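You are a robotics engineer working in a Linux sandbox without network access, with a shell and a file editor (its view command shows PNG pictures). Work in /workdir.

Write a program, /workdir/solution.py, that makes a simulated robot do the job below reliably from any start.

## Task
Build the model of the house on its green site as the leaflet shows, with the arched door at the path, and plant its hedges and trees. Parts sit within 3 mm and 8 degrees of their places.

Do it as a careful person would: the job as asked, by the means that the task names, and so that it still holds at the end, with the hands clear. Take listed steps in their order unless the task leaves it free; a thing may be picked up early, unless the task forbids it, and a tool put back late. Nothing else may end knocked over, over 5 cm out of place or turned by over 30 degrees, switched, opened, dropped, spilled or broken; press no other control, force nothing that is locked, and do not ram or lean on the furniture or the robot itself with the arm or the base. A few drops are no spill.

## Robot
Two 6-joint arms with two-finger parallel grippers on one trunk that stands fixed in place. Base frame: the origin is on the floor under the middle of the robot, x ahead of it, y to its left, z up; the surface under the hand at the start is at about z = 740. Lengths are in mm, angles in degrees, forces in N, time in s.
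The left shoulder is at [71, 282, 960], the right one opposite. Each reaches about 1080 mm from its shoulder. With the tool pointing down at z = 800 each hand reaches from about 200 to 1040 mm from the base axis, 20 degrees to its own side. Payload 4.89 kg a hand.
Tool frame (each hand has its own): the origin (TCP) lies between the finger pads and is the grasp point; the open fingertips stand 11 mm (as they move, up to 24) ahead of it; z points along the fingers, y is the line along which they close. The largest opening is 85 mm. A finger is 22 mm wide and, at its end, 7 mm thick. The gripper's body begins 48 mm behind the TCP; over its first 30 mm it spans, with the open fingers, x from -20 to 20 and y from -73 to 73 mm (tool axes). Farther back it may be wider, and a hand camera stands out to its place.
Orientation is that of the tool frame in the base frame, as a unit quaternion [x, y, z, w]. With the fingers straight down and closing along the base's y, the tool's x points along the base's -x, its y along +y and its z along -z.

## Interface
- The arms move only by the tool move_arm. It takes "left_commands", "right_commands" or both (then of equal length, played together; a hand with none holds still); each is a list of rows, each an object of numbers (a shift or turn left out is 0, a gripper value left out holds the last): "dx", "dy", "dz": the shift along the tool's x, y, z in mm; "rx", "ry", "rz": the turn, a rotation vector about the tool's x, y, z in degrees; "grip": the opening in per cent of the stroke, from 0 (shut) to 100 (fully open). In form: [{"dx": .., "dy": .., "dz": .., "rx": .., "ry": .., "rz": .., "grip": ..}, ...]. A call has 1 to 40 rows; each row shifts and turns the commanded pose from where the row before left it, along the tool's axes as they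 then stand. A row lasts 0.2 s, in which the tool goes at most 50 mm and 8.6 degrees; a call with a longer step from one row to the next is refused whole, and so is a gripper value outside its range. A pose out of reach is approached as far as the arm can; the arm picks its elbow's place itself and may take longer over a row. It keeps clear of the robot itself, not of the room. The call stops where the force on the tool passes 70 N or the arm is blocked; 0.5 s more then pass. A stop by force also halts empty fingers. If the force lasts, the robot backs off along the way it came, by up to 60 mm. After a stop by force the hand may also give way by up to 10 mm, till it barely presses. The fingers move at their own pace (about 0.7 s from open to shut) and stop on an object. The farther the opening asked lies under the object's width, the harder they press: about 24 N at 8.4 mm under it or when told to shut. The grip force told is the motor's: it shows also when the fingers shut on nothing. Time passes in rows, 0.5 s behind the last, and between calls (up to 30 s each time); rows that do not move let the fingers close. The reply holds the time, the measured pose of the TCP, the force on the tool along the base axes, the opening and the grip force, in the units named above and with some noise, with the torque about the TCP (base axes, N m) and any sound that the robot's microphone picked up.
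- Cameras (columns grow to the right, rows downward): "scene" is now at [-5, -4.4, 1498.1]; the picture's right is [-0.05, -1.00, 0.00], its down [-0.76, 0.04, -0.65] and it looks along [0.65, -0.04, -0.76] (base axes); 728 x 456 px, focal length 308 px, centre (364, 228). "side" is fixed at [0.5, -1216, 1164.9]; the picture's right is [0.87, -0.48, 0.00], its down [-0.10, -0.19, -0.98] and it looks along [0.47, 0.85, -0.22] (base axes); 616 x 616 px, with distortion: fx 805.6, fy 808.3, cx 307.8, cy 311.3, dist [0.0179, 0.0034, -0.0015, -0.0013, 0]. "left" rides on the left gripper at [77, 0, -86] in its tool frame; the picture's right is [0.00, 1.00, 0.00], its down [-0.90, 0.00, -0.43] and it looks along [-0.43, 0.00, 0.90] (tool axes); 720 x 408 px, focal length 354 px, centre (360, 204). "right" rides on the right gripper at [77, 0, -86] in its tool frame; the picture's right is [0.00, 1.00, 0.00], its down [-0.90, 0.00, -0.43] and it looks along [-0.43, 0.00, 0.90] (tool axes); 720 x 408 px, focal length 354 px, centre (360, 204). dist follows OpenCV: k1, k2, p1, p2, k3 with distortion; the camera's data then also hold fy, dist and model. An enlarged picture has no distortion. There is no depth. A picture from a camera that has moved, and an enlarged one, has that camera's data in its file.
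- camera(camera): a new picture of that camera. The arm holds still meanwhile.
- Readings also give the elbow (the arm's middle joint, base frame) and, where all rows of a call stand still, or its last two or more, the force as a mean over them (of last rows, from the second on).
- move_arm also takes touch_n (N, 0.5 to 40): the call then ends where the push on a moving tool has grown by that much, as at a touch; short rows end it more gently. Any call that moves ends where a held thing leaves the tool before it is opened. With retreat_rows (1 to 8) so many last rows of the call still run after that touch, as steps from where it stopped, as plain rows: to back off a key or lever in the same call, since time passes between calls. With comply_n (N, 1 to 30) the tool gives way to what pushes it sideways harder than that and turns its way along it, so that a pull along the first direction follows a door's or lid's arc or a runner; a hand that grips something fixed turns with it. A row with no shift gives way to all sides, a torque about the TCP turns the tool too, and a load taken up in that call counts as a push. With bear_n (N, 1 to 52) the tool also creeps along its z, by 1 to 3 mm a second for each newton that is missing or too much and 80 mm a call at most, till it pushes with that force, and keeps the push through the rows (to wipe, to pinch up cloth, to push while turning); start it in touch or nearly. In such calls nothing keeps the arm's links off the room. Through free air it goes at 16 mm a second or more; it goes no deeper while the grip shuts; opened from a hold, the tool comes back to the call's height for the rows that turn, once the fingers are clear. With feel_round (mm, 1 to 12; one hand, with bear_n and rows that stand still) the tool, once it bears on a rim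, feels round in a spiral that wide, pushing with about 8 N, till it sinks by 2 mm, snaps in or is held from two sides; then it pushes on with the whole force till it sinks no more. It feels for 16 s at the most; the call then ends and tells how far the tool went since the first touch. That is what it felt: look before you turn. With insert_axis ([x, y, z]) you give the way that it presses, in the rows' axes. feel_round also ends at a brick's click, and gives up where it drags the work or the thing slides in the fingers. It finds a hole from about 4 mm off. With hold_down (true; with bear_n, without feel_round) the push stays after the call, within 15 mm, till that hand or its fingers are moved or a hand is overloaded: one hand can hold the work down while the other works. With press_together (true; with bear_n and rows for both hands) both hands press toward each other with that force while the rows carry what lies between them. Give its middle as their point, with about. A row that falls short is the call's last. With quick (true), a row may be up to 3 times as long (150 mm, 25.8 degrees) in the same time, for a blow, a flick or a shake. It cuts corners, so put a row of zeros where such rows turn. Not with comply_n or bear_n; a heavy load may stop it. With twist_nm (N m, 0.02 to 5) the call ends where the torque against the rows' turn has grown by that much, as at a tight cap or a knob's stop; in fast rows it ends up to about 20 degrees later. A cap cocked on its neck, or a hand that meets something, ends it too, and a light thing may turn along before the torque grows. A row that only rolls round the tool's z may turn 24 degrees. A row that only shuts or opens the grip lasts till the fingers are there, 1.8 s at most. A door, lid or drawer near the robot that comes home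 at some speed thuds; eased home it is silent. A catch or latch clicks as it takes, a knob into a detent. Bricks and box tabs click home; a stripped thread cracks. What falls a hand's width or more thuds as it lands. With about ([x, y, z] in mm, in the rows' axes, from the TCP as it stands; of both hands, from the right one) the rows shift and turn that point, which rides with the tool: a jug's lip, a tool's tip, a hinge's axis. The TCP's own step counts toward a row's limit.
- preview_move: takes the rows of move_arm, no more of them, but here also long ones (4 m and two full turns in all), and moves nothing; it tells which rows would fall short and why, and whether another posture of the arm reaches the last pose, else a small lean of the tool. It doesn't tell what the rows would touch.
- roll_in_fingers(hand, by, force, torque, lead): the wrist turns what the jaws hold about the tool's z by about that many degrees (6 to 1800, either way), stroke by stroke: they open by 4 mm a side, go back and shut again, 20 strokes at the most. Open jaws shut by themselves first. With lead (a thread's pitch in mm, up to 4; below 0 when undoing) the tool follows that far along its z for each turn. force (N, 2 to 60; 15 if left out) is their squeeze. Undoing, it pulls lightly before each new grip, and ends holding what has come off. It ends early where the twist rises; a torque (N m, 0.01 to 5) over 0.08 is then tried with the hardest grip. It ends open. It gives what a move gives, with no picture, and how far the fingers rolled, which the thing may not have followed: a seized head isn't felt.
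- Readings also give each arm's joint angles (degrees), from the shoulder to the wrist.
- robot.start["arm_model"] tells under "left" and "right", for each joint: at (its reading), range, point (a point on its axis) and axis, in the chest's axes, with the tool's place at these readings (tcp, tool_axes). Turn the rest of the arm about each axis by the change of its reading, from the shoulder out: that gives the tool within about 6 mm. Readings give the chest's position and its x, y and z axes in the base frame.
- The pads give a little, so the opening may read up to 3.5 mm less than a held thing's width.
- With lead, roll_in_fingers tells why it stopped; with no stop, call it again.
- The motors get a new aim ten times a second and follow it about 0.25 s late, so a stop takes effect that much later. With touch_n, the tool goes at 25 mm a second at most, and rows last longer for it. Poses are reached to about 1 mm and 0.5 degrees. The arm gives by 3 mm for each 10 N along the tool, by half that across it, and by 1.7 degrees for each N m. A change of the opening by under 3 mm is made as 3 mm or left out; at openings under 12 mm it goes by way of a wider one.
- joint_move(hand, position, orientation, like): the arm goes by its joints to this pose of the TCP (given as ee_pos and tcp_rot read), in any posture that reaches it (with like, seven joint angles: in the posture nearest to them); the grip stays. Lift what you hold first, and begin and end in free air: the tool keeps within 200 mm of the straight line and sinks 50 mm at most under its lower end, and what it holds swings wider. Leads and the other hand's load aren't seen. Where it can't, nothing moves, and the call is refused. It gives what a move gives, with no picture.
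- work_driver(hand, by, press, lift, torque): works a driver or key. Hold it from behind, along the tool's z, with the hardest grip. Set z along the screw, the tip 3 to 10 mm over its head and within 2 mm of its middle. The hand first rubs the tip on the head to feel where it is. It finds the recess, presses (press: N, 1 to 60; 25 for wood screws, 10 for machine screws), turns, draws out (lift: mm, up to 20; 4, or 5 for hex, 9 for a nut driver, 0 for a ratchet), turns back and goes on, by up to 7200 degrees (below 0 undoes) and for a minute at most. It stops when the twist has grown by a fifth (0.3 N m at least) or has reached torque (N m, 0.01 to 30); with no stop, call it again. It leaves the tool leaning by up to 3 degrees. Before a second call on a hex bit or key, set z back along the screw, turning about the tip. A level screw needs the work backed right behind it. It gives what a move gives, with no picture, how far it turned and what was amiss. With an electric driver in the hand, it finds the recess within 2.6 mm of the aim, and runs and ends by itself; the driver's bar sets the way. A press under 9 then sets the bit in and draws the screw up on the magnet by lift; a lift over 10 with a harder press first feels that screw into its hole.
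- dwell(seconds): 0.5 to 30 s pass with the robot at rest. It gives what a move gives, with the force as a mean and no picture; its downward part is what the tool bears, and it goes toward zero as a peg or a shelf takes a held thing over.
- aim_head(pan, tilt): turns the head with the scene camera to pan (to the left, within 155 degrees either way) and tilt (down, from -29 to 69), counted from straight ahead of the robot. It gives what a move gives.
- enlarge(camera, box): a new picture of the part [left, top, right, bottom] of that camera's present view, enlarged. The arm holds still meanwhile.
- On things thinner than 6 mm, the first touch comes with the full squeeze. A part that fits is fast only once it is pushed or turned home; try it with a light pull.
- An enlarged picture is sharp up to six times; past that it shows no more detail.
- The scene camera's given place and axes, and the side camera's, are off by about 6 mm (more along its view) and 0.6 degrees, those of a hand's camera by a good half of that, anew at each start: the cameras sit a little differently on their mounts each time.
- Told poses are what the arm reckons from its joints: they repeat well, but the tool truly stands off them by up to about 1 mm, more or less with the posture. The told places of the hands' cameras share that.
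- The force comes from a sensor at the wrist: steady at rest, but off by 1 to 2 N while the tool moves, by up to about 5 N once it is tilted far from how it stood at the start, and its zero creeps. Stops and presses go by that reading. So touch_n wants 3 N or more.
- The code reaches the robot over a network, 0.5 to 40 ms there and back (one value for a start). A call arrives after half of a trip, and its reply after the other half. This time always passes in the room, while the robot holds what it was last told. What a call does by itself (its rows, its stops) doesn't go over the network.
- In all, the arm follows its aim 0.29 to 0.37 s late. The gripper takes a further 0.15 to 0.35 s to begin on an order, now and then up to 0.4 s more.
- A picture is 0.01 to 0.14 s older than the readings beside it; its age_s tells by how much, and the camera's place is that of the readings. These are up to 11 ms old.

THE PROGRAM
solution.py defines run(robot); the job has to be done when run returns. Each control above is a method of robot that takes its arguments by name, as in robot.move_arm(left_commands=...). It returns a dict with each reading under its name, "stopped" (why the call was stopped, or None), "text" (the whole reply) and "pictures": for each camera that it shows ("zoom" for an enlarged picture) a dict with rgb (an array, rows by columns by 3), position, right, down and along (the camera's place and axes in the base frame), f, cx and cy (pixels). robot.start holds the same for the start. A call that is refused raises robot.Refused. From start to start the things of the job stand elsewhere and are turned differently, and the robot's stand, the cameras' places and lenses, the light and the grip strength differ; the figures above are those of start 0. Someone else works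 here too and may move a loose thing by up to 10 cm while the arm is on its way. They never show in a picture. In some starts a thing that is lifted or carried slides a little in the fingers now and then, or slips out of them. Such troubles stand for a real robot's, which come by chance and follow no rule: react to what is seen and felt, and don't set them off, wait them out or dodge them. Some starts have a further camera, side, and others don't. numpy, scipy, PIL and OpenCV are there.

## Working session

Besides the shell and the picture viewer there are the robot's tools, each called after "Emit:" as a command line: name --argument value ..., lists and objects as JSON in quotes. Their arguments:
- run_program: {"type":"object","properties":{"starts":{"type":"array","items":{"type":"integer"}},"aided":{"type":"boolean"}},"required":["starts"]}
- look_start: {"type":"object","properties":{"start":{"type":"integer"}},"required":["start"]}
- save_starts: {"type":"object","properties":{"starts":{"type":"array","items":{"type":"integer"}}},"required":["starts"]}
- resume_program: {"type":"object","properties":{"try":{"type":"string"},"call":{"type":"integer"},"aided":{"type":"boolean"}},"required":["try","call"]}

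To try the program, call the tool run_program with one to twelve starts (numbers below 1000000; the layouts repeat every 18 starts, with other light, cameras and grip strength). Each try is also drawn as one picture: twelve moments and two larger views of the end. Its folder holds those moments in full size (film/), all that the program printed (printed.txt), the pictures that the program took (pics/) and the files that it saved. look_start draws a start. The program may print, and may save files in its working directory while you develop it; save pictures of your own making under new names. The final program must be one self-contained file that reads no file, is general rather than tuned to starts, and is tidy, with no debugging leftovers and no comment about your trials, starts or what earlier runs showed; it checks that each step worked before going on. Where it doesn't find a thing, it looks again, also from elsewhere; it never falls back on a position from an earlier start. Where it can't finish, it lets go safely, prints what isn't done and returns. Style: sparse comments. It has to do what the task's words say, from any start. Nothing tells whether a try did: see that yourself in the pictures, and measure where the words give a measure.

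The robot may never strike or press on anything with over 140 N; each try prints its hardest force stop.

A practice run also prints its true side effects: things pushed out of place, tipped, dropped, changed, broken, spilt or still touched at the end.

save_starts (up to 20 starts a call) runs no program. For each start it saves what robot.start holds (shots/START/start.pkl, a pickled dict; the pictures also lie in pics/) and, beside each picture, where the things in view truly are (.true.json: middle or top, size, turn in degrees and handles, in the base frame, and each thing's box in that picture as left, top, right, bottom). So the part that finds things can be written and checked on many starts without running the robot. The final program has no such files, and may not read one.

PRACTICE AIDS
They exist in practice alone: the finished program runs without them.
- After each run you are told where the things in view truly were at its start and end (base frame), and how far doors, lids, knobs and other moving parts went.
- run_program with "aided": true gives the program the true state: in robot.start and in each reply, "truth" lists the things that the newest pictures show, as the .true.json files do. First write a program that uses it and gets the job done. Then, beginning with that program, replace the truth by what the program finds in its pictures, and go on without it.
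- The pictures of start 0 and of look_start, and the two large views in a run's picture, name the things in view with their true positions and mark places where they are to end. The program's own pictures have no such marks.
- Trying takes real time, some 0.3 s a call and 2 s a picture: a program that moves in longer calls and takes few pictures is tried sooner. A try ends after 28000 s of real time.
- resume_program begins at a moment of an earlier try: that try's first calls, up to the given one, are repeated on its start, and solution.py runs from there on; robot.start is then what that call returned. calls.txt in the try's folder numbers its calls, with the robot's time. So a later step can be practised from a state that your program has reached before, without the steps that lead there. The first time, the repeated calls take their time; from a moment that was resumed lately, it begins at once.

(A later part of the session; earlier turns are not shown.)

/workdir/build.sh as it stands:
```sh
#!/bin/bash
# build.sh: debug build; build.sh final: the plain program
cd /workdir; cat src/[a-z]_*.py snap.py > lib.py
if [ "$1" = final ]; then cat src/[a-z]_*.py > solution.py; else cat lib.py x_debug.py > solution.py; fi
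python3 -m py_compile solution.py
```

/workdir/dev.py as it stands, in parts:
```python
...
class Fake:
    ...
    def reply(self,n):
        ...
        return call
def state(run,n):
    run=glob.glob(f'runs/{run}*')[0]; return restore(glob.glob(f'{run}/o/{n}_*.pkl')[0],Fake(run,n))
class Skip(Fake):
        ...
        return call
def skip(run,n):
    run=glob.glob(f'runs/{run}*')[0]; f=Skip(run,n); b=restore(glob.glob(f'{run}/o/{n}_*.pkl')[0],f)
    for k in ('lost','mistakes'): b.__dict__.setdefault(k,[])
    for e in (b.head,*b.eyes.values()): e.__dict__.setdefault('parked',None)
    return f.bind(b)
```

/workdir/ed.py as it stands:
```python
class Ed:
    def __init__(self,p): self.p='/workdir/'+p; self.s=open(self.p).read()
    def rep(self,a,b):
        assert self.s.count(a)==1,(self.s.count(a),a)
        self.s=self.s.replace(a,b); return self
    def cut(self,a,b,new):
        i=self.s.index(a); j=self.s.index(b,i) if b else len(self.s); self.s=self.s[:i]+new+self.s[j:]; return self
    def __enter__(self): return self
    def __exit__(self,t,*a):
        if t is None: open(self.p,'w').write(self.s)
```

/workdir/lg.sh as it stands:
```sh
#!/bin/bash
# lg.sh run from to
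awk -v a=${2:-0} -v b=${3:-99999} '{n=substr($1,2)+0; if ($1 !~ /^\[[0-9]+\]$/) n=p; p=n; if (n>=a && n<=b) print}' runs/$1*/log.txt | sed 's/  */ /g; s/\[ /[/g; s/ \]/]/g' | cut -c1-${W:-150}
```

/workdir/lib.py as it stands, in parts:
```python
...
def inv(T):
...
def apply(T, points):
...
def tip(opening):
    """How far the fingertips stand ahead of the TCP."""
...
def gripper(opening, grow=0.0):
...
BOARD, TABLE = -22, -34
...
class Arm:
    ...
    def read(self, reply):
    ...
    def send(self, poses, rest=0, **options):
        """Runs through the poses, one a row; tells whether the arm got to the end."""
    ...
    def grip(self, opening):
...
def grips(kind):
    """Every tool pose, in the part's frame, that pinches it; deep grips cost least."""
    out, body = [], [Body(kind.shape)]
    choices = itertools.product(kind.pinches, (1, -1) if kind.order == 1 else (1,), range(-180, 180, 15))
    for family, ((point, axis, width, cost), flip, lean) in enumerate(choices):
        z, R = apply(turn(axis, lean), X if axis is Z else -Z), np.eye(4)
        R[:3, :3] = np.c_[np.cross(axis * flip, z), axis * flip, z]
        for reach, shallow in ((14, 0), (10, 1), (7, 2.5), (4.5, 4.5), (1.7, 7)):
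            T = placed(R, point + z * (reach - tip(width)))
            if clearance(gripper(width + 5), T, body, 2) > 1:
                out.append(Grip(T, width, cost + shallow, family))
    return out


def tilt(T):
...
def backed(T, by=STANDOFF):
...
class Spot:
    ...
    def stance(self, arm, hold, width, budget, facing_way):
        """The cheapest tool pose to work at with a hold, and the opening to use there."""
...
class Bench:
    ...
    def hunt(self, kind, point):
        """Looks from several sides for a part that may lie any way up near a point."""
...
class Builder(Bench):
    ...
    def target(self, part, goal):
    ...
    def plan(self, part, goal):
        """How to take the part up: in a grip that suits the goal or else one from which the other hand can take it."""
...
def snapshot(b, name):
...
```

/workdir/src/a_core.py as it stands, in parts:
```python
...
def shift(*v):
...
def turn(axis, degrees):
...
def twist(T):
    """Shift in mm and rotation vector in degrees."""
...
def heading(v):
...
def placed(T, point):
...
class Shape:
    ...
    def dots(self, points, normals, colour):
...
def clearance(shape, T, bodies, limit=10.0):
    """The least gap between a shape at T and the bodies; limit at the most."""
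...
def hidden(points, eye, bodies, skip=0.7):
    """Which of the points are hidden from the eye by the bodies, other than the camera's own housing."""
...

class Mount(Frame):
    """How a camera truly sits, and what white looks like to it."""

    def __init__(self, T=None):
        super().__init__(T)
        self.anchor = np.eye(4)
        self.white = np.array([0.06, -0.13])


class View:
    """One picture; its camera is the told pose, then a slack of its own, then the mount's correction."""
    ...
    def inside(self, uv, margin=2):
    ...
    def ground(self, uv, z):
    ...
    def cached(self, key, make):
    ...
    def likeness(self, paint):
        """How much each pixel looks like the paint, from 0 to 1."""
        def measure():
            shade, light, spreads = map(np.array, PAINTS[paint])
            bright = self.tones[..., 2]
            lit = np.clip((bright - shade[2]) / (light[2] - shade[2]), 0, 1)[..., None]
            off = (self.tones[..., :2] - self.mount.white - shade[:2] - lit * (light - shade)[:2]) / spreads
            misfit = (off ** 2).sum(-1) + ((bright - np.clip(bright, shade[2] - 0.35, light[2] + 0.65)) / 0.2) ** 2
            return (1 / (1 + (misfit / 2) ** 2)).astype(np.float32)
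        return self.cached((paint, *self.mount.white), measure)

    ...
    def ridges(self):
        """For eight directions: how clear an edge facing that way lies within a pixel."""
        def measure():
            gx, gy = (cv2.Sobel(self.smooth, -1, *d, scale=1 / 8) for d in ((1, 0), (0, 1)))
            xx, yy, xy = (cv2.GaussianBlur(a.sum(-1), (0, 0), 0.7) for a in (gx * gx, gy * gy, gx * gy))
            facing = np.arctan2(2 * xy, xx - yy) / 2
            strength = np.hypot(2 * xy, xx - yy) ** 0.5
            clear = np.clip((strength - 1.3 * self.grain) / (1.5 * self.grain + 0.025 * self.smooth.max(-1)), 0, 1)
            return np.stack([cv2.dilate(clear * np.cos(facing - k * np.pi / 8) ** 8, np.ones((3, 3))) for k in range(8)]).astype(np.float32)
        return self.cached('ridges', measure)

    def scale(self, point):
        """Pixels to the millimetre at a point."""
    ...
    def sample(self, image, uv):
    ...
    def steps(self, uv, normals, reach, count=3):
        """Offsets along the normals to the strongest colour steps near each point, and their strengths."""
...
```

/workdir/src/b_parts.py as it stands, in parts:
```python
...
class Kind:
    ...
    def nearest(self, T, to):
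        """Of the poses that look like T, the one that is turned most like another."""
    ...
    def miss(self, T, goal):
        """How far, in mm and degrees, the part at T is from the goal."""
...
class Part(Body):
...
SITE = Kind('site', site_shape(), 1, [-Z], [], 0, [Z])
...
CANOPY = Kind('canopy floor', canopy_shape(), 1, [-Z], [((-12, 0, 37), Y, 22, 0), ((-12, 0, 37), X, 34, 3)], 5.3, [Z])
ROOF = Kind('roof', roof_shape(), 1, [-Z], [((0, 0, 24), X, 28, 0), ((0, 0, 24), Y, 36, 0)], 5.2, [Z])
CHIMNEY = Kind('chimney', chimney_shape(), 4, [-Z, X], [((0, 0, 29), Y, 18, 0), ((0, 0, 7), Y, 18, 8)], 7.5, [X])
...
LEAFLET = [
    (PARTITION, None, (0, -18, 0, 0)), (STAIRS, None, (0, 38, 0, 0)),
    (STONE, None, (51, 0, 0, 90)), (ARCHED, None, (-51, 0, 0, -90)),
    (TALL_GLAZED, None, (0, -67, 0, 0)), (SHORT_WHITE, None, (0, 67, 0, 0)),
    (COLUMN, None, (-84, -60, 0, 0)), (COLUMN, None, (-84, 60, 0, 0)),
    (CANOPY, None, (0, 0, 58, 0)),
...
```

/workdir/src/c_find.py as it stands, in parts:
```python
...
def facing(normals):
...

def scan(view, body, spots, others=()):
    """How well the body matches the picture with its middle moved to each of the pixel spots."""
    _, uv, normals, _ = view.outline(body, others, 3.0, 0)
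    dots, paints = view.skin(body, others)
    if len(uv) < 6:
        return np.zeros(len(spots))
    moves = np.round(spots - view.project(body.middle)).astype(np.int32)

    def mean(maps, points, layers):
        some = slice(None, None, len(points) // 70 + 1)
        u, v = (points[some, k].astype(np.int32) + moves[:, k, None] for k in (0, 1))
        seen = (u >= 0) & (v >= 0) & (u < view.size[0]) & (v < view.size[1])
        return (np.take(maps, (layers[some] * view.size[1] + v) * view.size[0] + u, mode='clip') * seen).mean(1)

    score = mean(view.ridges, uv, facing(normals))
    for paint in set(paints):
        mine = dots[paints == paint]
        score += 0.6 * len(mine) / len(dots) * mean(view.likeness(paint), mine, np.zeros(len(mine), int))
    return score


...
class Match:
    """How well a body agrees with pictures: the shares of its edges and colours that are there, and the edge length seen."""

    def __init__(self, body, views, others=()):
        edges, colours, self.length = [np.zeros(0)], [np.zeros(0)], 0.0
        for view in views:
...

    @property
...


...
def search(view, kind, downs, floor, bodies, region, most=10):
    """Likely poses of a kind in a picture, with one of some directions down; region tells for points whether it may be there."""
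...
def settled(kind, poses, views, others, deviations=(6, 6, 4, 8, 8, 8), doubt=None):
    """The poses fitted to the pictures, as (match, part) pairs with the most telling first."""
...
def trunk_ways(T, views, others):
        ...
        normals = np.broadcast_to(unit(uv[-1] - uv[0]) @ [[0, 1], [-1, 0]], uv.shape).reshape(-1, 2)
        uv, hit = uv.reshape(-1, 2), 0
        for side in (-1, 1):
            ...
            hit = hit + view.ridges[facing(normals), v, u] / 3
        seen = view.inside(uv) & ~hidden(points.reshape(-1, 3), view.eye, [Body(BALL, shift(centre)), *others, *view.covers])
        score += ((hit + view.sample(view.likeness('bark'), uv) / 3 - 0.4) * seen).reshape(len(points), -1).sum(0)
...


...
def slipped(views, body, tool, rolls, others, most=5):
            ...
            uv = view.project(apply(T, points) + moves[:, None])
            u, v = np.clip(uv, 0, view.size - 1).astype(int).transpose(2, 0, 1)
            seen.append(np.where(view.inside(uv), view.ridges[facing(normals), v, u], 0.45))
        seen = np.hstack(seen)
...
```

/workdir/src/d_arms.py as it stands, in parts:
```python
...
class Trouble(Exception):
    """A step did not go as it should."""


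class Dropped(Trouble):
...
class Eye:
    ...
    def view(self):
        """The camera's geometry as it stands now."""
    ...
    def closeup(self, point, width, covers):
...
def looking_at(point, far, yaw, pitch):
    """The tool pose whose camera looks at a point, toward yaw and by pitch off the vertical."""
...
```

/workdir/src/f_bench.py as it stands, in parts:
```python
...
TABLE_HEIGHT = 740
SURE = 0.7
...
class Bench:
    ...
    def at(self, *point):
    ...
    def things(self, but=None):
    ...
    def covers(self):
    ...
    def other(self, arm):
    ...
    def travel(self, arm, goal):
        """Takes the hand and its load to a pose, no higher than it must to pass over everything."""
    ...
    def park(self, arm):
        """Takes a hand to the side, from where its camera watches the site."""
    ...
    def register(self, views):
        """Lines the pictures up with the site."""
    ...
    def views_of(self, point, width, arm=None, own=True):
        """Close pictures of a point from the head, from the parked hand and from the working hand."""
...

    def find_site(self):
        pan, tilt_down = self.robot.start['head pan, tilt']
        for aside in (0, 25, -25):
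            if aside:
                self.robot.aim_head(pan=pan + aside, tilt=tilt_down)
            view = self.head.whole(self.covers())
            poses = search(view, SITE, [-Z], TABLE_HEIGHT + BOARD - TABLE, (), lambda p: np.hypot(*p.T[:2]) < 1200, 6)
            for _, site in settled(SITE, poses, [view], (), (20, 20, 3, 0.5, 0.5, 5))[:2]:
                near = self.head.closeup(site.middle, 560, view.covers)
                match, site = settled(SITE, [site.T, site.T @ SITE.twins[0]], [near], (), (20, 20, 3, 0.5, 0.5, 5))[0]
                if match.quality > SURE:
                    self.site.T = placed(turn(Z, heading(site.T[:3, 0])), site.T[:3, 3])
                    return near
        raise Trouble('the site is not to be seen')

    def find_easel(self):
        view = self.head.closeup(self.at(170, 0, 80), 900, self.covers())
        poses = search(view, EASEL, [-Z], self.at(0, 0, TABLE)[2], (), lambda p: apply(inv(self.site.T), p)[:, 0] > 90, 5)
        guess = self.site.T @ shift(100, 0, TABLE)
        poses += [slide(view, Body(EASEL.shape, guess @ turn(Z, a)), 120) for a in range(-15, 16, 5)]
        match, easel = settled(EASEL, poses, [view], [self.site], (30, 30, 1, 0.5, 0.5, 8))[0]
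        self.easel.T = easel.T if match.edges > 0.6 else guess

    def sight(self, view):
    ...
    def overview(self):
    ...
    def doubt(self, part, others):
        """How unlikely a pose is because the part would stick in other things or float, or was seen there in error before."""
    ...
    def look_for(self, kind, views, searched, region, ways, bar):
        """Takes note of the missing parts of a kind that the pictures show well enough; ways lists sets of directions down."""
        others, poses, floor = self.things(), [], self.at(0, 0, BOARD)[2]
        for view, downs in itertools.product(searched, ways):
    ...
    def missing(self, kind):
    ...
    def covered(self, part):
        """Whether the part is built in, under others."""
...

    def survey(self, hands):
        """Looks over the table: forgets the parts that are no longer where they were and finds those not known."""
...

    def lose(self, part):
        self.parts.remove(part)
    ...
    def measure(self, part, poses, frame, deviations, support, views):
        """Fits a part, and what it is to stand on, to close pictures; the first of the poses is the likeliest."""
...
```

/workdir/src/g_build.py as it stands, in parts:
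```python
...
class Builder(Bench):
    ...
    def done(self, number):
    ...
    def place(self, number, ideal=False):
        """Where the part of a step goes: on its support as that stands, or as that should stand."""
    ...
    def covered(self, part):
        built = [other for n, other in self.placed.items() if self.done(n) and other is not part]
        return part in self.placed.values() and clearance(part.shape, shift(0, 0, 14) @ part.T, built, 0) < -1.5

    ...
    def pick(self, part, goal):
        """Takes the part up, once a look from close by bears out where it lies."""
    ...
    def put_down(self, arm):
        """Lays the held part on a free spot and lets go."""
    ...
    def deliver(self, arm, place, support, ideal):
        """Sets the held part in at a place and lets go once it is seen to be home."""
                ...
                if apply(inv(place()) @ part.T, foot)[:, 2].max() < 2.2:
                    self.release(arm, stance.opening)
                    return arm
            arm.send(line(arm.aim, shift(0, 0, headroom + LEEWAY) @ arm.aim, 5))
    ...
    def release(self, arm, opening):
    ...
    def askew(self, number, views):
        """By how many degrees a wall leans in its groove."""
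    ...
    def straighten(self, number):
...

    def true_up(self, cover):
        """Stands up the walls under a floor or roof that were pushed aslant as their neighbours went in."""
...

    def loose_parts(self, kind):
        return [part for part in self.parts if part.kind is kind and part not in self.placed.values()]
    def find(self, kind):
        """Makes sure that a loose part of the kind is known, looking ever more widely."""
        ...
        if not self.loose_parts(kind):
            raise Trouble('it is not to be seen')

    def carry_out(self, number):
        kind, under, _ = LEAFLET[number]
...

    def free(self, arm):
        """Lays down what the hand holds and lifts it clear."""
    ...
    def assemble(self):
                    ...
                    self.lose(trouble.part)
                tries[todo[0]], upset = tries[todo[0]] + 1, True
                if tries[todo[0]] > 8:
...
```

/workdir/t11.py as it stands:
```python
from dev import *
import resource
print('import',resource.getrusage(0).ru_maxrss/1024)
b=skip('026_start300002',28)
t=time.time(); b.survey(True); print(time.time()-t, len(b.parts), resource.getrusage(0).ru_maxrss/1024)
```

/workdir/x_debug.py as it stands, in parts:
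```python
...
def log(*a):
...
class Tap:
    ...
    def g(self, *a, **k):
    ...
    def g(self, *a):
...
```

```bash
cd /workdir && for r in runs/026_*; do echo $r; W=140 ./lg.sh ${r#runs/} 0 900| grep "TROUBLE\|HUNT\|WAY OUT\|PUT\|STRAIGHT" | head -6; done; n=$(grep "TROUBLE" runs/026_start29/log.txt | head -1 | sed 's/^\[\([0-9]*\)\].*/\1/'); W=150 ./lg.sh 026_start29 $((n-22)) $((n+20))
```

```text
runs/026_start1000
runs/026_start20001
[381] TROUBLE it slipped out of the fingers
[391] HUNT 12s low glazed wall missing 0 (array([-62.5, 367.3, 16.1]), 0, '')
[405] TROUBLE it slipped out of the fingers
[415] HUNT 81s low glazed wall missing 0 (array([-32.8, 288.4, 0.9]), 38, '')
runs/026_start26
runs/026_start28
runs/026_start29
[430] TROUBLE it does not sit right
[440] HUNT 69s short slatted wall missing 1
runs/026_start30
[348] TROUBLE it slipped out of the fingers
[359] HUNT 12s long slatted wall missing 0 (array([-62.2, 242. , 7.6]), 9, '')
[476] TROUBLE it slipped out of the fingers
[486] HUNT 12s roof missing 0 (array([-167.6, -271.6, -5.4]), 0, '')
[503] TROUBLE the grip missed
runs/026_start300002
runs/026_start31
runs/026_start32
runs/026_start33
runs/026_start34
[111] TROUBLE it slipped out of the fingers
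[122] HUNT 13s stone wall missing 0 (array([24.8, 242.2, 13.6]), 9, '')
[520] TROUBLE it does not sit right
[530] HUNT 73s roof missing 1
[541] HUNT 57s short slatted wall missing 1
[549] HUNT 1s long slatted wall missing 1
runs/026_start35
[449] STRAIGHTEN 9
[408] send l 20 miss [0.1 0. 1.] [-0.1 0.1 0.2] F [-0.1 0. 0.1] T [1 2 1] w 5.9 
[411] measure 0.95/0.78 3 [1.1 66.2 143.4 0.2 -0.4 0.3] [-0.3 -0.5 52.7 -0. 0.2 0.1] 
[411] in hand [-1.1 -0.2 -0.7 -0.2 -0.5 0.] 
[412] send l 7 14 miss [0.6 -0.1 0.5] [0.1 0.1 -0.2] F [-0.8 0. 0.5] T [1 -10 3] w 5.9 
[413] send l 4 14 miss [0.1 0. 0.3] [0.1 0.1 -0.2] F [-0.1 -0.2 0.7] T [4 1 1] w 5.9 
[414] send l 3 14 miss [0.3 0. 0.2] [0.1 0.1 -0.2] F [-0.2 -0.6 -0.4] T [10 0 1] w 5.9 
[415] send l 4 14 miss [0.5 0.3 0.2] [-0.2 -0.1 -0.2] F [-0.3 -0.7 0.3] T [11 -2 1] w 5.9 
[416] send l 3 14 miss [0.3 -0.1 0.5] [-0.2 -0.3 -0.2] F [0. -0.4 0.2] T [6 4 2] w 5.9 
[417] send l 10 14 miss [0.7 0.6 0.6] [-0.2 -0.2 0.] F [-0.2 -1.2 0.3] T [19 -2 -1] w 5.9 
[418] send l 3 14 miss [0.4 0.9 0.5] [-0.1 -0.2 0.] F [-0.3 -0.5 1.4] T [13 -1 0] w 5.9 
[419] send l 2 14 miss [0.5 0.1 0.1] [-0.2 -0.2 0.] F [-1. -1.6 0.2] T [19 -9 3] w 5.9 
[420] send l 10 14 miss [0.7 0. 0.2] [0.1 -0.1 -0.5] F [-0.4 0.1 0.2] T [-2 -3 0] w 5.9 
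[421] send l 3 14 miss [0. 0.6 0.8] [0.1 -0.1 -0.4] F [0.2 -0.4 -0.1] T [3 4 2] w 5.9 
[422] send l 3 8 miss [1.2 0.3 1.9] [0. 0. -0.2] F [-1.1 -0.4 3.7] T [7 -4 2] w 5.9 
[425] measure 0.87/0.74 3 [-2.7 67.4 60.7 0.4 -0.1 -0.3] [-0.3 -0.1 52.7 0. -0. 0.] 
[425] in hand [4. -0.3 0.7 -0.4 -0.1 0.] 
[426] grip 14 13.9 [-0.4 -1. 0.4] 
[427] send l 8 miss [0.3 0.1 0.2] [0. 0. -0.2] F [-0.8 -0.9 0.] T [14 -9 1] w 13.9 
[430] measure 0.86/0.91 3 [-2.6 67.3 60.7 0.4 -0. -0.4] [-0.3 -0.1 52.7 -0. 0. -0.] 
[430] TROUBLE it does not sit right
[431] send l 13 miss [2. 1.4 -0.5] [-0.2 -0.1 -0.3] F [-1.1 -1.3 0.2] T [14 -16 5] w 13.9 
[432] grip 85 85.1 [-1.1 -1.7 0.] 
[436] send l 13 miss [0.1 0.2 -1.1] [-0. -0.1 -0.1] F [0. -0.1 0.5] T [2 2 0] w 85.1 
[438] send l 15 miss [-0.3 -0. -0.5] [0. 0.3 0.2] F [-0.3 -1. 0.2] T [12 -3 -1] w 85.1 
[440] send l 8 miss [-0.3 0.1 0.8] [0.1 0. 0.1] F [-1. -1.6 1.] T [25 -14 6] w 85.1 
[440] HUNT 69s short slatted wall missing 1
[443] SURVEY 2s missing []
[443] STEP 12 short slatted wall
[446] measure 0.90/0.87 3 [0.6 67. 60.8 0.1 0. -0.4] [-0.2 -0.1 52.6 -0.1 0. -0.1] 
[446] DONE 12 [0.6 0.4]
[446] STEP 13 roof
[449] measure 0.92/0.73 3 [50.4 -0.3 60.9 0.2 0.2 89.9] [-0.2 -0.1 52.6 -0. -0. -0.] 
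[449] askew 9 0.3
[449] measure 0.97/0.46 3 [-50.8 0.2 60.9 -0.3 -0.2 90.] [-0.2 -0.1 52.6 -0. -0. -0.] 
[449] askew 10 0.3
[449] measure 0.96/0.92 3 [-0.7 -66.9 61.6 -0.1 -0. 0.] [-0.2 -0.1 52.6 -0. -0. -0.] 
[449] askew 11 0.1
[449] measure 0.90/0.84 3 [0.6 66.9 60.8 0. 0. -0.4] [-0.2 -0.1 52.6 -0. -0. -0.] 
[449] askew 12 0.0
[449] plan 1s right 15.4 [0. 1.2 19.7] w28 stance 1.3 t15 o38
[450] send r 12 miss [0.2 0.2 0.1] [-0.1 -0. 0.1] F [-0.3 0.5 1.1] T [-11 -1 -2] w 84.8 
```

```bash
cd /workdir && W=150 ./lg.sh 026_start30 486 512 | grep -v askew; echo; W=150 ./lg.sh 026_start35 440 462 | grep -v " measure"
```

```text
[486] send r 6 miss [-0.2 0.1 -0.5] [-0.3 -0. 0.] F [0.3 -1.4 0.9] T [8 6 4] w 85.0 
[486] HUNT 12s roof missing 0 (array([-167.6, -271.6, -5.4]), 0, '')
[489] SURVEY 2s missing []
[489] STEP 13 roof
[492] measure 0.92/0.81 3 [50.6 0.2 61.2 0.1 0.1 89.5] [0.3 0.4 52.7 -0. -0.1 -0.3] 
[492] measure 0.96/0.48 3 [-50.3 0.9 60.8 -0.1 -0.2 89.7] [0.3 0.4 52.7 -0. -0.1 -0.3] 
[492] measure 0.94/0.91 3 [-0.5 -66.7 60.8 -0.5 0.1 -0.1] [0.3 0.4 52.7 -0. -0.1 -0.3] 
[492] measure 0.89/0.71 3 [1.4 67.7 60.9 0.5 0. -0.4] [0.3 0.4 52.7 -0. -0.1 -0.3] 
[492] plan 0s right 10.3 [0. 0. 17.] w36 stance 0.5 t0 o46
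[493] send r 13 miss [-0.7 1.3 0.5] [0. 0.1 0.1] F [-0.3 -0.2 -0.3] T [2 -4 0] w 85.0 
[496] inspect 1s [-167.8 -271.5 -21.8 -0.1 -0. -0.2] 
[496] plan 0s right 9.6 [0. 0. 17.] w36 stance -0.3 t0 o46
[497] grip 46 46.5 [-0.2 -0.3 -0.3] 
[498] send r 3 miss [-0.6 0.4 0.4] [-0. 0.1 -0.3] F [-0.4 -0.3 -0.4] T [5 -4 0] w 46.5 
[499] send r 16 6 miss [-0.1 0.5 -0.4] [-0. 0.1 -0.3] F [-0.3 0.1 0.1] T [-2 -8 3] w 46.5 
[500] send r 1 miss [-0.1 0.4 -0.3] [-0. 0.1 -0.3] F [-0.3 0.3 0.2] T [-4 -8 3] w 46.5 
[501] grip 0 0.0 [-0.2 0.3 -0.1] 
[502] grip 46 45.8 [-0.3 0.2 0.1] 
[503] send r 8 miss [-0.6 0.5 -0.3] [-0. 0.1 -0.2] F [-0.3 0.5 -0.8] T [-7 -4 0] w 45.8 
[503] TROUBLE the grip missed
[504] send r 10 20 miss [-0.3 0.5 -0.7] [-0. 0.1 -0.2] F [-0.4 0.5 -0.8] T [-4 -3 -1] w 45.8 
[505] send r 13 miss [-0.3 -0.5 -0.7] [-0.1 -0.1 -0.1] F [0.3 -1.4 0.1] T [15 4 5] w 45.8 
[506] grip 85 85.0 [0.2 -1. 0.1] 
[509] SURVEY 9s missing []
[509] STEP 13 roof
[512] measure 0.92/0.81 3 [50.5 0.2 61.2 0.2 0.2 89.5] [0.3 0.4 52.7 -0. -0.1 -0.3] 
[512] measure 0.96/0.48 3 [-50.2 0.9 60.8 -0.2 -0.3 89.7] [0.3 0.4 52.7 -0. -0.1 -0.3] 
[512] measure 0.94/0.94 3 [-0.4 -66.7 60.8 -0.6 0.1 -0.1] [0.3 0.4 52.7 -0. -0.1 -0.3] 
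[512] measure 0.88/0.73 3 [1.5 67.5 60.9 0.2 -0. -0.2] [0.3 0.4 52.7 -0. -0.1 -0.3] 
[512] plan 0s right 12.1 [0. 0. 17.] w28 stance 1.2 t5 o38
[487] measure 0.70/0.84 3 [27.1 45.7 116.9 -0.4 0. -0.2] [-0.6 0.1 109.7 -0. 0.1 0.1] 
[487] in hand [0. 0. 0. 0. 0. 0.] UNCLEAR
[488] grip 26 25.5 [-0.6 -0.8 0.4] 
[489] send l 8 miss [-0.7 0.1 -0.3] [0.1 0.1 -0.1] F [-0.4 -1.1 -0.2] T [17 -3 0] w 25.5 
[492] measure 0.89/0.92 3 [28. 45.9 116.3 -0.3 -0.2 -0.5] [0.1 0.2 109.3 0. -0. 0.1] 
[492] DONE 14 [0.9 0.6]
[492] STEP 15 cypress
[492] plan 1s right 7.4 [3.6 0. 32.5] w22 stance 0.8 t15 o32
[493] send l 13 miss [-0.7 -0.1 0.5] [0.2 -0.2 0.] F [-1.1 1.7 0.] T [-22 -10 1] w 25.5 
[494] grip 85 85.2 [-1. 1.8 0.] 
[495] send r 8 miss [-0.5 -1. 0.9] [-0.1 -0. 0.2] F [0.1 -0.6 0.9] T [5 2 7] w 85.2 
[498] inspect 1s [-154.9 -414.9 -17.8 0.2 -0.2 -0.] 
[498] plan 1s right 7.3 [3.6 0. 32.5] w22 stance 0.7 t15 o32
[499] grip 32 32.1 [0. -0.6 0.8] 
[500] send r 3 miss [0.1 -0.3 -0.6] [-0.1 0.2 -0.3] F [0.3 -0.6 1.] T [4 4 8] w 32.1 
[501] send r 15 6 miss [-0.4 0. -0.2] [-0. 0.2 0.1] F [0.4 -0.1 0.7] T [0 6 9] w 32.1 
[502] send r 1 miss [-0.4 -0.1 -0.3] [-0. 0.2 0.1] F [0.1 -0.2 0.8] T [0 1 8] w 32.1 
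[503] grip 0 21.9 [1. -0.1 0.7] 
[504] send r 7 miss [-0.1 0. -0.6] [-0. 0.2 0.1] F [0.1 -0.8 0.4] T [8 2 7] w 21.9 
[505] send r 21 miss [-0.4 0.3 -0.2] [0. -0.1 -0.] F [-0.2 -0.2 0.6] T [1 0 5] w 21.9 
[508] measure 0.80/0.55 3 [-45.2 -121.2 25.5 -0.6 -0.5 44.8] 
[508] in hand [-0.5 0.9 -0.6 0.7 -0.1 -0.] 
[509] send r 7 10 miss [-0.1 -0.4 0.1] [0. -0.1 -0.1] F [-0.4 -0.7 0.8] T [6 -2 6] w 21.9 
[510] send r 7 7 miss [0. -0.4 0.4] [0. -0.1 -0.1] F [-0.2 -0.7 0.5] T [8 0 7] w 21.9 
[511] send r 2 8 miss [-0.1 -0.2 1.8] [0. -0.1 -0.1] F [-0.7 -0.9 4.4] T [6 6 7] w 21.9 

[440] askew 9 5.7
[440] askew 10 0.1
[440] askew 11 0.7
[440] askew 12 0.4
[441] send r 13 miss [1. -0.6 -0.4] [-0.2 -0. -0.1] F [0.8 0.2 -0.4] T [-2 13 -1] w 84.8 
[442] grip 16 15.6 [0.7 0.2 -0.3] 
[443] send r 3 miss [-0. 0.2 -0.1] [-0.2 -0. -0.1] F [1. 0.1 -0.2] T [-1 15 -1] w 15.6 
[444] send r 15 6 miss [0.1 0.3 0.3] [0.3 -0. -0.1] F [0.6 0.1 -0.4] T [-1 10 1] w 15.6 
[445] send r 1 miss [0.1 0.3 0.3] [0.3 -0. -0.1] F [0.8 0.2 -0.3] T [-3 12 0] w 15.6 
[446] grip 0 6.0 [0.9 0.2 -0.2] 
[447] send r 4 14 miss [-0.2 0. 0.7] [0.2 -0. -0.3] F [0.8 0.7 -0.1] T [-10 11 0] w 6.0 
[448] grip 14 14.0 [0.7 0.3 -0.2] 
[449] send r 8 miss [-0.4 0.1 0.1] [0.2 -0. -0.3] F [-0.1 0.6 -0.2] T [-9 0 -2] w 14.0 
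[449] STRAIGHTEN 9
[450] send r 13 miss [-1.1 0.1 -1.8] [0.2 -0.1 -0.2] F [-0.8 0.9 1.1] T [-13 -3 -12] w 14.0 
[451] grip 85 84.8 [-0.7 0.9 1.2] 
[454] askew 9 0.4
[454] askew 10 0.1
[454] askew 11 0.5
[454] askew 12 0.1
[454] plan 1s right 9.9 [0. 0. 17.] w36 stance 0.0 t0 o46
[455] send r 9 miss [0.2 0.1 0.4] [0.2 0.1 0.1] F [0.7 0.3 -0.2] T [-4 11 0] w 84.8 
[458] inspect 2s [-184.2 -275. -21.9 -0. 0.1 75.1] 
[458] plan 0s right 9.6 [0. 0. 17.] w36 stance -0.3 t0 o46
[459] grip 46 46.0 [0.4 0.8 -0.4] 
[460] send r 3 miss [0.1 0.1 0.1] [0.2 -0. 0.] F [0.4 0.8 0.] T [-11 6 0] w 46.0 
[461] send r 16 6 miss [-0.6 0.2 -1.3] [-0.4 -0. 0.] F [0.2 0.8 -0.1] T [-11 4 1] w 46.0 
[462] send r 1 miss [-0.7 0.3 -1.1] [-0.4 -0. 0.] F [0.1 0.6 -0.2] T [-9 2 2] w 46.0 
```

```bash
cd /workdir && cp -r src src_v2 && grep -n "ridges\|likeness\|facing(" src/*.py
```

```text
src/a_core.py:393:    def likeness(self, paint):
src/a_core.py:405:    def ridges(self):
src/a_core.py:414:        return self.cached('ridges', measure)
src/c_find.py:16:def facing(normals):
src/c_find.py:34:    score = mean(view.ridges, uv, facing(normals))
src/c_find.py:37:        score += 0.6 * len(mine) / len(dots) * mean(view.likeness(paint), mine, np.zeros(len(mine), int))
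src/c_find.py:68:            edges.append(view.ridges[facing(normals), uv[:, 1].astype(int), uv[:, 0].astype(int)])
src/c_find.py:72:                colours.append(view.sample(view.likeness(paint), dots[paints == paint]))
src/c_find.py:110:    colour = view.likeness(shape.colour).copy()
src/c_find.py:115:    busy = cv2.blur(view.ridges.max(0), (2 * size, 2 * size))[spots[:, 1], spots[:, 0]]
src/c_find.py:187:            hit = hit + view.ridges[facing(normals), v, u] / 3
src/c_find.py:189:        score += ((hit + view.sample(view.likeness('bark'), uv) / 3 - 0.4) * seen).reshape(len(points), -1).sum(0)
src/c_find.py:246:            seen.append(np.where(view.inside(uv), view.ridges[facing(normals), v, u], 0.45))
src/c_find.py:273:            clear = view.ridges[facing(normals), uv[:, 1].astype(int), uv[:, 0].astype(int)]
```

```bash
cd /workdir && python3 - <<'E'
from ed import Ed
with Ed('src/a_core.py') as e:
    e.rep('''class Mount(Frame):''','''def facing(normals):
    """Which of eight directions each normal in a picture is nearest to."""
    return np.round(np.arctan2(normals[:, 1], normals[:, 0]) * 8 / np.pi).astype(int) % 8


class Mount(Frame):''')
    e.rep('looks like the paint, from 0 to 1.','looks like the paint, from 0 to 255.')
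    e.rep('return (1 / (1 + (misfit / 2) ** 2)).astype(np.float32)','return np.round(255 / (1 + (misfit / 2) ** 2)).astype(np.uint8)')
    e.rep('how clear an edge facing that way lies within a pixel.','how clear an edge facing that way lies within a pixel, from 0 to 255.')
    e.rep('            facing = np.arctan2(2 * xy, xx - yy) / 2','            way = np.arctan2(2 * xy, xx - yy) / 2')
    e.rep('''            return np.stack([cv2.dilate(clear * np.cos(facing - k * np.pi / 8) ** 8, np.ones((3, 3))) for k in range(8)]).astype(np.float32)
        return self.cached('ridges', measure)
''','''            layers = (np.round(255 * clear * np.cos(way - k * np.pi / 8) ** 8).astype(np.uint8) for k in range(8))
            return np.stack([cv2.dilate(layer, np.ones((3, 3))) for layer in layers])
        return self.cached('ridges', measure)

    def edge_at(self, uv, normals):
        u, v = np.moveaxis(np.clip(uv, 0, self.size - 1).astype(int), -1, 0)
        return self.ridges[facing(normals), v, u] / 255

    def paint_at(self, uv, paint):
        return self.sample(self.likeness(paint), uv) / 255
''')
with Ed('src/c_find.py') as e:
    e.cut('def facing(normals):','def scan(','')
    e.rep("mode='clip') * seen).mean(1)","mode='clip') * seen).mean(1) / 255")
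    e.rep("edges.append(view.ridges[facing(normals), uv[:, 1].astype(int), uv[:, 0].astype(int)])","edges.append(view.edge_at(uv, normals))")
    e.rep("view.sample(view.likeness(paint), dots[paints == paint])","view.paint_at(dots[paints == paint], paint)")
    e.rep("colour = view.likeness(shape.colour).copy()","colour = view.likeness(shape.colour) / 255")
    e.rep("cv2.blur(view.ridges.max(0), ","cv2.blur(view.ridges.max(0) / 255, ")
    e.cut("        uv, hit = uv.reshape(-1, 2), 0","        seen = view.inside(uv) & ~hidden(points.reshape","""        uv = uv.reshape(-1, 2)
        sides = sum(view.edge_at(uv + side * 3.5 * view.scale(centre) * normals, normals) for side in (-1, 1))
""")
    e.rep("((hit + view.sample(view.likeness('bark'), uv) / 3 - 0.4) * seen)","(((sides + view.paint_at(uv, 'bark')) / 3 - 0.4) * seen)")
    e.rep("""            u, v = np.clip(uv, 0, view.size - 1).astype(int).transpose(2, 0, 1)
            seen.append(np.where(view.inside(uv), view.ridges[facing(normals), v, u], 0.45))""","""            seen.append(np.where(view.inside(uv), view.edge_at(uv, normals), 0.45))""")
    e.rep("""            clear = view.ridges[facing(normals), uv[:, 1].astype(int), uv[:, 0].astype(int)]
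            out.append((np.exp(-view.steps(uv, normals, 2)[0] ** 2 / 2).max(1) + clear) / 2)""","""            out.append((np.exp(-view.steps(uv, normals, 2)[0] ** 2 / 2).max(1) + view.edge_at(uv, normals)) / 2)""")
with Ed('src/b_parts.py') as e:
    e.rep("[((0, 0, 24), X, 28, 0), ((0, 0, 24), Y, 36, 0)]","[((0, 0, 25.8), X, 28, 0), ((0, 0, 25.8), Y, 36, 0)]")
with Ed('src/d_arms.py') as e:
    e.rep('''    """A step did not go as it should."""

''','''    """A step did not go as it should; weight is how many of the step's attempts that uses up."""
    weight = 1


class Unseen(Trouble):
    weight = 4

''')
with Ed('src/f_bench.py') as e:
    e.cut("    def find_site(self):","    def find_easel(self):",'''    def find_site(self):
        """Narrows the head's view down to the site, and gives the last close picture."""
        pan, tilt_down = self.robot.start['head pan, tilt']
        floor, deviations = TABLE_HEIGHT + BOARD - TABLE, (20, 20, 3, 0.5, 0.5, 5)

        def likely(view):
            poses = search(view, SITE, [-Z], floor, (), lambda points: np.hypot(*points.T[:2]) < 1200, 6)
            return [site for _, site in settled(SITE, poses, [view], (), deviations)[:2]]

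        for aside in (0, 25, -25):
            if aside:
                self.robot.aim_head(pan=pan + aside, tilt=tilt_down)
            whole = self.head.whole(self.covers())
            for hint in [site.middle for site in likely(whole)] + [whole.ground(whole.size / 2, floor)]:
                for site in likely(self.head.closeup(hint, 900, whole.covers)):
                    near = self.head.closeup(site.middle, 560, whole.covers)
                    match, site = settled(SITE, [site.T, site.T @ SITE.twins[0]], [near], (), deviations)[0]
                    if match.quality > SURE:
                        self.site.T = placed(turn(Z, heading(site.T[:3, 0])), site.T[:3, 3])
                        return near
        raise Trouble('the site is not to be seen')

''')
    e.rep("others, poses, floor = self.things(), [], self.at(0, 0, BOARD)[2]","others, floor = self.things(), self.at(0, 0, BOARD)[2]\n        poses = [T for T in self.slots(kind) if region(T[None, :3, 3])]")
    e.cut("    def survey(self, hands):","    def lose(self, part):",'''    def fill_in(self, views):
        """Looks for all the missing parts: first in the stands and sockets, then anywhere on the table."""
        kinds = sorted(dict.fromkeys(step[0] for step in LEAFLET), key=lambda kind: -kind.shape.radius)
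        slots = [Part(kind, T) for kind in kinds for T in self.slots(kind)]
        for x in sorted({round(part.T[0, 3]) for part in slots}):
            row = [pair for part in slots if round(part.T[0, 3]) == x and self.missing(part.kind)
                   for pair in settled(part.kind, [part.T], views, self.things(), (0.5, 0.5, 0.3, 1, 1, 0.3))]
            for match, part in sorted(row, key=lambda pair: -pair[0].quality):
                if self.missing(part.kind) and match.quality - self.doubt(part, self.things()) > SURE + 0.06:
                    self.parts.append(part)
        for usual, kind in itertools.product((True, False), kinds):
            if self.missing(kind):
                self.look_for(kind, views, views, self.on_table, [kind.rests[:2] if usual else kind.rests], SURE + (0.12 if usual else 0.05))

    def survey(self, hands):
        """Looks over the table for the parts that are not known or no longer where they were."""
        for arm in self.arms:
            self.park(arm)
        views = self.overview()
        for arm in self.arms if hands else ():
            for x, y in ((-130, 40), (-90, 320)):
                self.travel(arm, looking_at(self.at(x, y * arm.outward, BOARD), 400, 0, 20))
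                views.append(self.eyes[arm].whole(self.covers()))
            self.park(arm)
        self.register(views)
        known = list(self.parts)
        self.fill_in(views)
        for part in [part for part in known if not self.covered(part)]:
            match = settled(part.kind, [part.T], views, self.things(part), (1, 1, 1, 1, 1, 1))[0][0]
            if match.length > 60 and match.quality < SURE - 0.08:
                self.lose(part)
        if any(part not in self.parts for part in known):
            self.fill_in(views)

''')
with Ed('src/g_build.py') as e:
    e.rep("""        built = [other for n, other in self.placed.items() if self.done(n) and other is not part]
        return part in self.placed.values() and clearance(part.shape, shift(0, 0, 14) @ part.T, built, 0) < -1.5""",
"""        built = self.placed.values()
        over = [other for other in self.parts if other is not part and (other in built or other.kind in (CANOPY, ROOF))]
        return part in built and clearance(part.shape, shift(0, 0, 14) @ part.T, over, 0) < -1.5""")
    e.cut("    def true_up(self, cover):","    def loose_parts(",'''    def true_up(self, number, cover):
        """Stands up the walls under a floor or roof that were pushed aslant as their neighbours went in."""
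        walls = [n for n, step in enumerate(LEAFLET[:number]) if step[0].foot and step[1] is LEAFLET[number][1]]
        for tolerance in (3.5, 3.5, 4.5, 5.5):
            for arm in self.arms:
                self.park(arm)
            views = self.views_of(self.place(number)[:3, 3] - 25 * Z, 320)
            lean, worst = max((self.askew(n, views), n) for n in walls)
            if lean < tolerance:
                return
            if self.covered(self.placed[worst]):
                self.put_down(self.pick(cover, self.place(number)))
                break
            self.straighten(worst)
        raise Trouble('a wall under it leans')

''')
    e.rep("raise Trouble('it is not to be seen')","raise Unseen('it is not to be seen')")
    e.cut("    def carry_out(self, number):","    def free(self, arm):",'''    def seated(self, number, part, arm=None):
        """Measures a part that stands about at its place; tells whether it sits right."""
        kind, under, _ = LEAFLET[number]
        views, poses = self.views_of(part.middle, 300, arm), [kind.nearest(self.place(number), part.T), part.T]
        if self.measure(part, poses, part.T, (1.5, 1.5, 1, 2, 2, 2), self.support(under), views).edges < SURE - 0.05:
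            self.lose(part)
            raise Trouble('it is not seen at its place')
        far, turned = kind.miss(part.T, self.place(number, True))
        return far < 2.5 and turned < 6

    def carry_out(self, number):
        kind, under, _ = LEAFLET[number]
        support, ideal = self.support(under), self.place(number, True)
        self.find(kind)
        part = min(self.loose_parts(kind), key=lambda part: np.linalg.norm(part.middle - ideal[:3, 3]))
        if max(kind.miss(part.T, ideal)) > 8 or not self.seated(number, part):
            if kind in (CANOPY, ROOF):
                self.true_up(number, part)
            arm = self.deliver(self.pick(part, ideal), lambda: self.place(number), support, ideal)
            if not self.seated(number, part, arm):
                raise Trouble('it does not sit right')
        part.T = kind.nearest(part.T, ideal)
        self.placed[number], self.tried = part, []

''')
    e.rep("tries[todo[0]] + 1, True","tries[todo[0]] + trouble.weight, True")
E
./build.sh; python3 t11.py; cat > t12.py <<'E'
from dev import *
floor, deviations = TABLE_HEIGHT + BOARD - TABLE, (20, 20, 3, 0.5, 0.5, 5)
def likely(view):
    poses = search(view, SITE, [-Z], floor, (), lambda points: np.hypot(*points.T[:2]) < 1200, 6)
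    return settled(SITE, poses, [view], (), deviations)[:2]
for run in sorted(glob.glob('runs/02[56]_*')):
    F=Fake(run,0); ns=sorted(F.files)
    out=[]
    for n in (ns[0],ns[2]):
        v=View(list(F.reply(n)['pictures'].values())[0],Mount())
        m,s=likely(v)[0]; out+=[twist(s.T)[[0,1,5]].round(),round(m.edges,2),round(m.colours,2)]
    print(run[5:],*out)
print([(g.T[2,3]-tip(g.width),g.cost) for g in grips(ROOF) if tilt(g.T)<1])
E
python3 t12.py
```

```text
import 84.51171875
96.94186115264893 20 289.5078125
025_start18 [694. -51.   0.] 0.94 0.82 [680. -51.   0.] 0.66 0.96
025_start19 [688. -52.  -0.] 0.97 0.92 [691. -52.  -0.] 0.98 0.99
025_start20 [ 704. -105.   -0.] 0.96 0.99 [ 707. -106.   -0.] 0.97 0.91
025_start21 [ 752. -104.    0.] 0.95 0.86 [ 759. -105.   -0.] 0.96 0.98
025_start22 [803.  52.  -0.] 0.96 0.86 [800.  52.   0.] 0.89 0.94
025_start23 [704. -42.   1.] 0.96 0.87 [710. -43.   1.] 0.83 0.97
025_start24 [ 711. -109.   -1.] 0.83 0.92 [ 707. -109.   -1.] 0.73 0.8
025_start25 [808.  56.   1.] 0.96 0.98 [807.  56.   1.] 0.98 0.85
025_start27 [ 700. -102.    0.] 0.96 0.98 [ 702. -103.    0.] 0.97 0.96
026_start1000 [734.   4.  20.] 0.46 0.47 [703. -46.   0.] 0.96 0.99
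026_start20001 [ 755. -105.    0.] 0.96 0.93 [ 753. -105.    0.] 0.97 0.98
026_start26 [701.  43.   0.] 0.96 0.97 [699.  43.   0.] 0.99 0.97
026_start28 [703. -42.   1.] 0.96 0.98 [702. -42.   0.] 0.99 0.95
026_start29 [804.   2.  -0.] 0.97 0.93 [789.   2.  -0.] 0.61 0.91
026_start30 [ 693. -106.   -0.] 0.96 0.96 [ 690. -107.   -0.] 0.85 0.97
026_start300002 [699.  49.   0.] 0.96 0.94 [699.  49.   0.] 0.98 0.98
026_start31 [747. -92.  -0.] 0.95 0.95 [745. -92.  -0.] 0.97 0.93
026_start32 [706.  55.   0.] 0.95 0.94 [704.  55.  -0.] 0.99 0.98
026_start33 [692. -49.   0.] 0.96 0.99 [697. -49.   0.] 0.97 0.89
026_start34 [698. -48.  -0.] 0.95 0.92 [694. -48.  -0.] 0.91 0.97
026_start35 [692.  -8.  -0.] 0.95 0.91 [690.  -8.  -0.] 0.99 0.99
[(np.float64(15.799999999999997), 1), (np.float64(18.799999999999997), 2.5), (np.float64(21.299999999999997), 4.5), (np.float64(24.1), 7), (np.float64(15.799999999999997), 1), (np.float64(18.799999999999997), 2.5), (np.float64(21.299999999999997), 4.5), (np.float64(24.1), 7), (np.float64(15.799999999999997), 1), (np.float64(18.799999999999997), 2.5), (np.float64(21.299999999999997), 4.5), (np.float64(24.1), 7), (np.float64(15.799999999999997), 1), (np.float64(18.799999999999997), 2.5), (np.float64(21.299999999999997), 4.5), (np.float64(24.1), 7)]
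```

```bash
cd /workdir && cat > t13.py <<'E'
from dev import *
for k in dict.fromkeys(s[0] for s in LEAFLET): print(k.name,len(grips(k)),end='; ')
print(sorted({(round(float(g.T[2,3]-tip(g.width)),1),g.cost) for g in grips(ROOF) if tilt(g.T)<1}))
E
python3 - <<'E'
from ed import Ed
with Ed('src/b_parts.py') as e:
    e.rep("[((0, 0, 25.8), X, 28, 0), ((0, 0, 25.8), Y, 36, 0)]","[((0, 0, 24), X, 28, 0), ((0, 0, 24), Y, 36, 0)]")
E
./build.sh; python3 t13.py
python3 - <<'E'
from ed import Ed
with Ed('src/d_arms.py') as e:
    e.rep("            if clearance(gripper(width + 5), T, body, 2) > 1:","            if all(clearance(gripper(width + 5), backed(T, -deeper), body, 2) > 1 for deeper in (0, 2.5)):")
E
./build.sh; python3 t13.py
```

```text
partition 1576; staircase 1282; stone wall 961; arched wall 1922; tall glazed wall 1092; short white wall 1092; column 321; canopy floor 260; long slatted wall 1041; low glazed wall 1162; short slatted wall 1162; roof 52; chimney 240; cypress 120; round tree 120; hedge 916; [(17.0, 2.5), (19.5, 4.5), (22.3, 7)]
partition 1576; staircase 1282; stone wall 961; arched wall 1922; tall glazed wall 1092; short white wall 1092; column 321; canopy floor 260; long slatted wall 1041; low glazed wall 1162; short slatted wall 1162; roof 52; chimney 240; cypress 120; round tree 120; hedge 916; [(17.0, 2.5), (19.5, 4.5), (22.3, 7)]Traceback (most recent call last):
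  File "<stdin>", line 3, in <module>
  File "/workdir/ed.py", line 4, in rep
    assert self.s.count(a)==1,(self.s.count(a),a)
           ^^^^^^^^^^^^^^^^^^
AssertionError: (0, '            if clearance(gripper(width + 5), T, body, 2) > 1:')
```

```bash
cd /workdir && sed -n 10,30p src/e_plan.py
```

```text
STANDOFF = 60


@lru_cache(None)
def grips(kind):
    """Every tool pose, in the part's frame, that pinches it; deep grips cost least."""
    out, body = [], [Body(kind.shape)]
    choices = itertools.product(kind.pinches, (1, -1) if kind.order == 1 else (1,), range(-180, 180, 15))
    for family, ((point, axis, width, cost), flip, lean) in enumerate(choices):
        z, R = apply(turn(axis, lean), X if axis is Z else -Z), np.eye(4)
        R[:3, :3] = np.c_[np.cross(axis * flip, z), axis * flip, z]
        for reach, shallow in ((14, 0), (10, 1), (7, 2.5), (4.5, 4.5), (1.7, 7)):
            T = placed(R, point + z * (reach - tip(width)))
            if clearance(gripper(width + 5), T, body, 2) > 1:
                out.append(Grip(T, width, cost + shallow, family))
    return out


def tilt(T):
    return angle(T[:3, 2], -Z)
```

```bash
cd /workdir && python3 - <<'E'
from ed import Ed
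with Ed('src/e_plan.py') as e:
    e.rep("            if clearance(gripper(width + 5), T, body, 2) > 1:","            if all(clearance(gripper(width + 5), backed(T, -deeper), body, 2) > 1 for deeper in (0, 2.5)):")
E
./build.sh; python3 t13.py
```

```text
partition 1546; staircase 1252; stone wall 922; arched wall 1844; tall glazed wall 1062; short white wall 1062; column 315; canopy floor 260; long slatted wall 998; low glazed wall 1138; short slatted wall 1138; roof 24; chimney 240; cypress 120; round tree 120; hedge 906; [(19.5, 4.5), (22.3, 7)]
```

```bash
cd /workdir && cat > t14.py <<'E'
from dev import *
import re
print(sorted({(round(tilt(g.T)),round(float(apply(g.T,Z*tip(g.width))[2]),1),g.cost) for g in grips(ROOF)}))
for run in sorted(glob.glob('runs/02[356]_*')):
    L=open(run+'/log.txt').read()
    m=re.search(r'\[(\d+)\] STEP 13',L)
    if not m: continue
    b=state(run[5:],int(m[1]))
    p=b.loose_parts(ROOF)[0]; pl=b.plan(p,b.place(13,True))
    st=b.target(p,b.place(13)).stance(pl.arm,pl.grip.T,pl.grip.width,45,-X)
    print(run[9:],pl.arm.side[0],round(pl.cost,1),round(tilt(pl.stance.T)),st and round(tilt(st.T)),end=' | ',flush=True)
E
python3 t14.py
```

```text
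[(0, 19.5, 4.5), (0, 22.3, 7), (15, 22.4, 7), (30, 22.5, 7)]
start13 r 12.7 0 0 | start14 r 12.6 0 0 | start15 r 12.3 0 0 | start16 r 12.3 0 0 | start17 r 11.9 0 0 | start8 r 12.6 0 0 | start18 r 12.3 0 0 | start19 r 12.3 0 0 | start20 r 12.4 0 0 | start21 r 12.8 0 0 | start22 l 15.2 0 0 | start23 r 12.3 0 0 | start24 r 12.2 0 0 | start25 r 17.8 15 15 | start27 r 12.1 0 0 | start20001 r 12.8 0 0 | start26 r 12.5 0 0 | start28 r 11.8 0 0 | start29 r 17.9 15 15 | Traceback (most recent call last):
  File "/workdir/t14.py", line 8, in <module>
    b=state(run[5:],int(m[1]))
  File "/workdir/dev.py", line 48, in state
    run=glob.glob(f'runs/{run}*')[0]; return restore(glob.glob(f'{run}/o/{n}_*.pkl')[0],Fake(run,n))
                                                     ~~~~~~~~~~~~~~~~~~~~~~~~~~~~~~~^^^
IndexError: list index out of range
```

```bash
cd /workdir && python3 - <<'E'
from ed import Ed
with Ed('src/e_plan.py') as e:
    e.rep("            if all(clearance(gripper(width + 5), backed(T, -deeper), body, 2) > 1 for deeper in (0, 2.5)):","            if clearance(gripper(width + 5), T, body, 2) > 1:")
with Ed('src/g_build.py') as e:
    e.rep("""< 2.2:
                    self.release(arm, stance.opening)""","""< 2.2:
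                    arm.send([shift(0, 0, 1.5) @ arm.aim], 1)  # takes the push off, lest the opening fingers drag the part
                    self.release(arm, stance.opening)""")
with Ed('dev.py') as e:
    e.rep("def state(run,n):\n    run=glob.glob(f'runs/{run}*')[0];","def state(run,n):\n    run=sorted(glob.glob(f'runs/{run}*'))[0];")
    e.rep("def skip(run,n):\n    run=glob.glob(f'runs/{run}*')[0];","def skip(run,n):\n    run=sorted(glob.glob(f'runs/{run}*'))[0];")
E
sed -i 's#runs/$1\*/log.txt#$(ls -d runs/$1* | head -1)/log.txt#' lg.sh
./build.sh; ls runs/026_start34/o | sort -n | awk -F'[_.]' '$1>480 && $1<540' | tr '\n' ' '
python3 - <<'E'
from dev import *
b=state('026_start34',520)
print([p.kind.name for p in b.lost],[ (a.load, a.width) for a in b.arms])
E
```

```text
482_measure_load.pkl 485.jpg 490.jpg 490_step.pkl 495.jpg 496_inspect.pkl 499.jpg 506_measure_load.pkl 509.jpg 512_measure_load.pkl 515.jpg 520.jpg 520_hunt.pkl 530.jpg 530_survey.pkl 533_hunt.pkl [] [(None, 85.1), (None, 36.3)]
```

```bash
cd /workdir && python3 - <<'E'
from dev import *
b=skip('026_start34',520)
t=time.time(); b.hunt(ROOF,b.place(13)[:3,3]); print(time.time()-t,b.missing(ROOF),twist(inv(b.site.T)@b.parts[-1].T))
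roof=b.parts[-1]
b=state('026_start34',520); b.parts.append(roof)
snapshot(b,'v/flip/520_step.pkl')
E
echo /workdir/v/flip/520_step.pkl > resume.txt; echo 14 > stop.txt
```

```text
49.58945107460022 1 [51.18 -0.32 -8.16 -0.    0.01 89.98]
```

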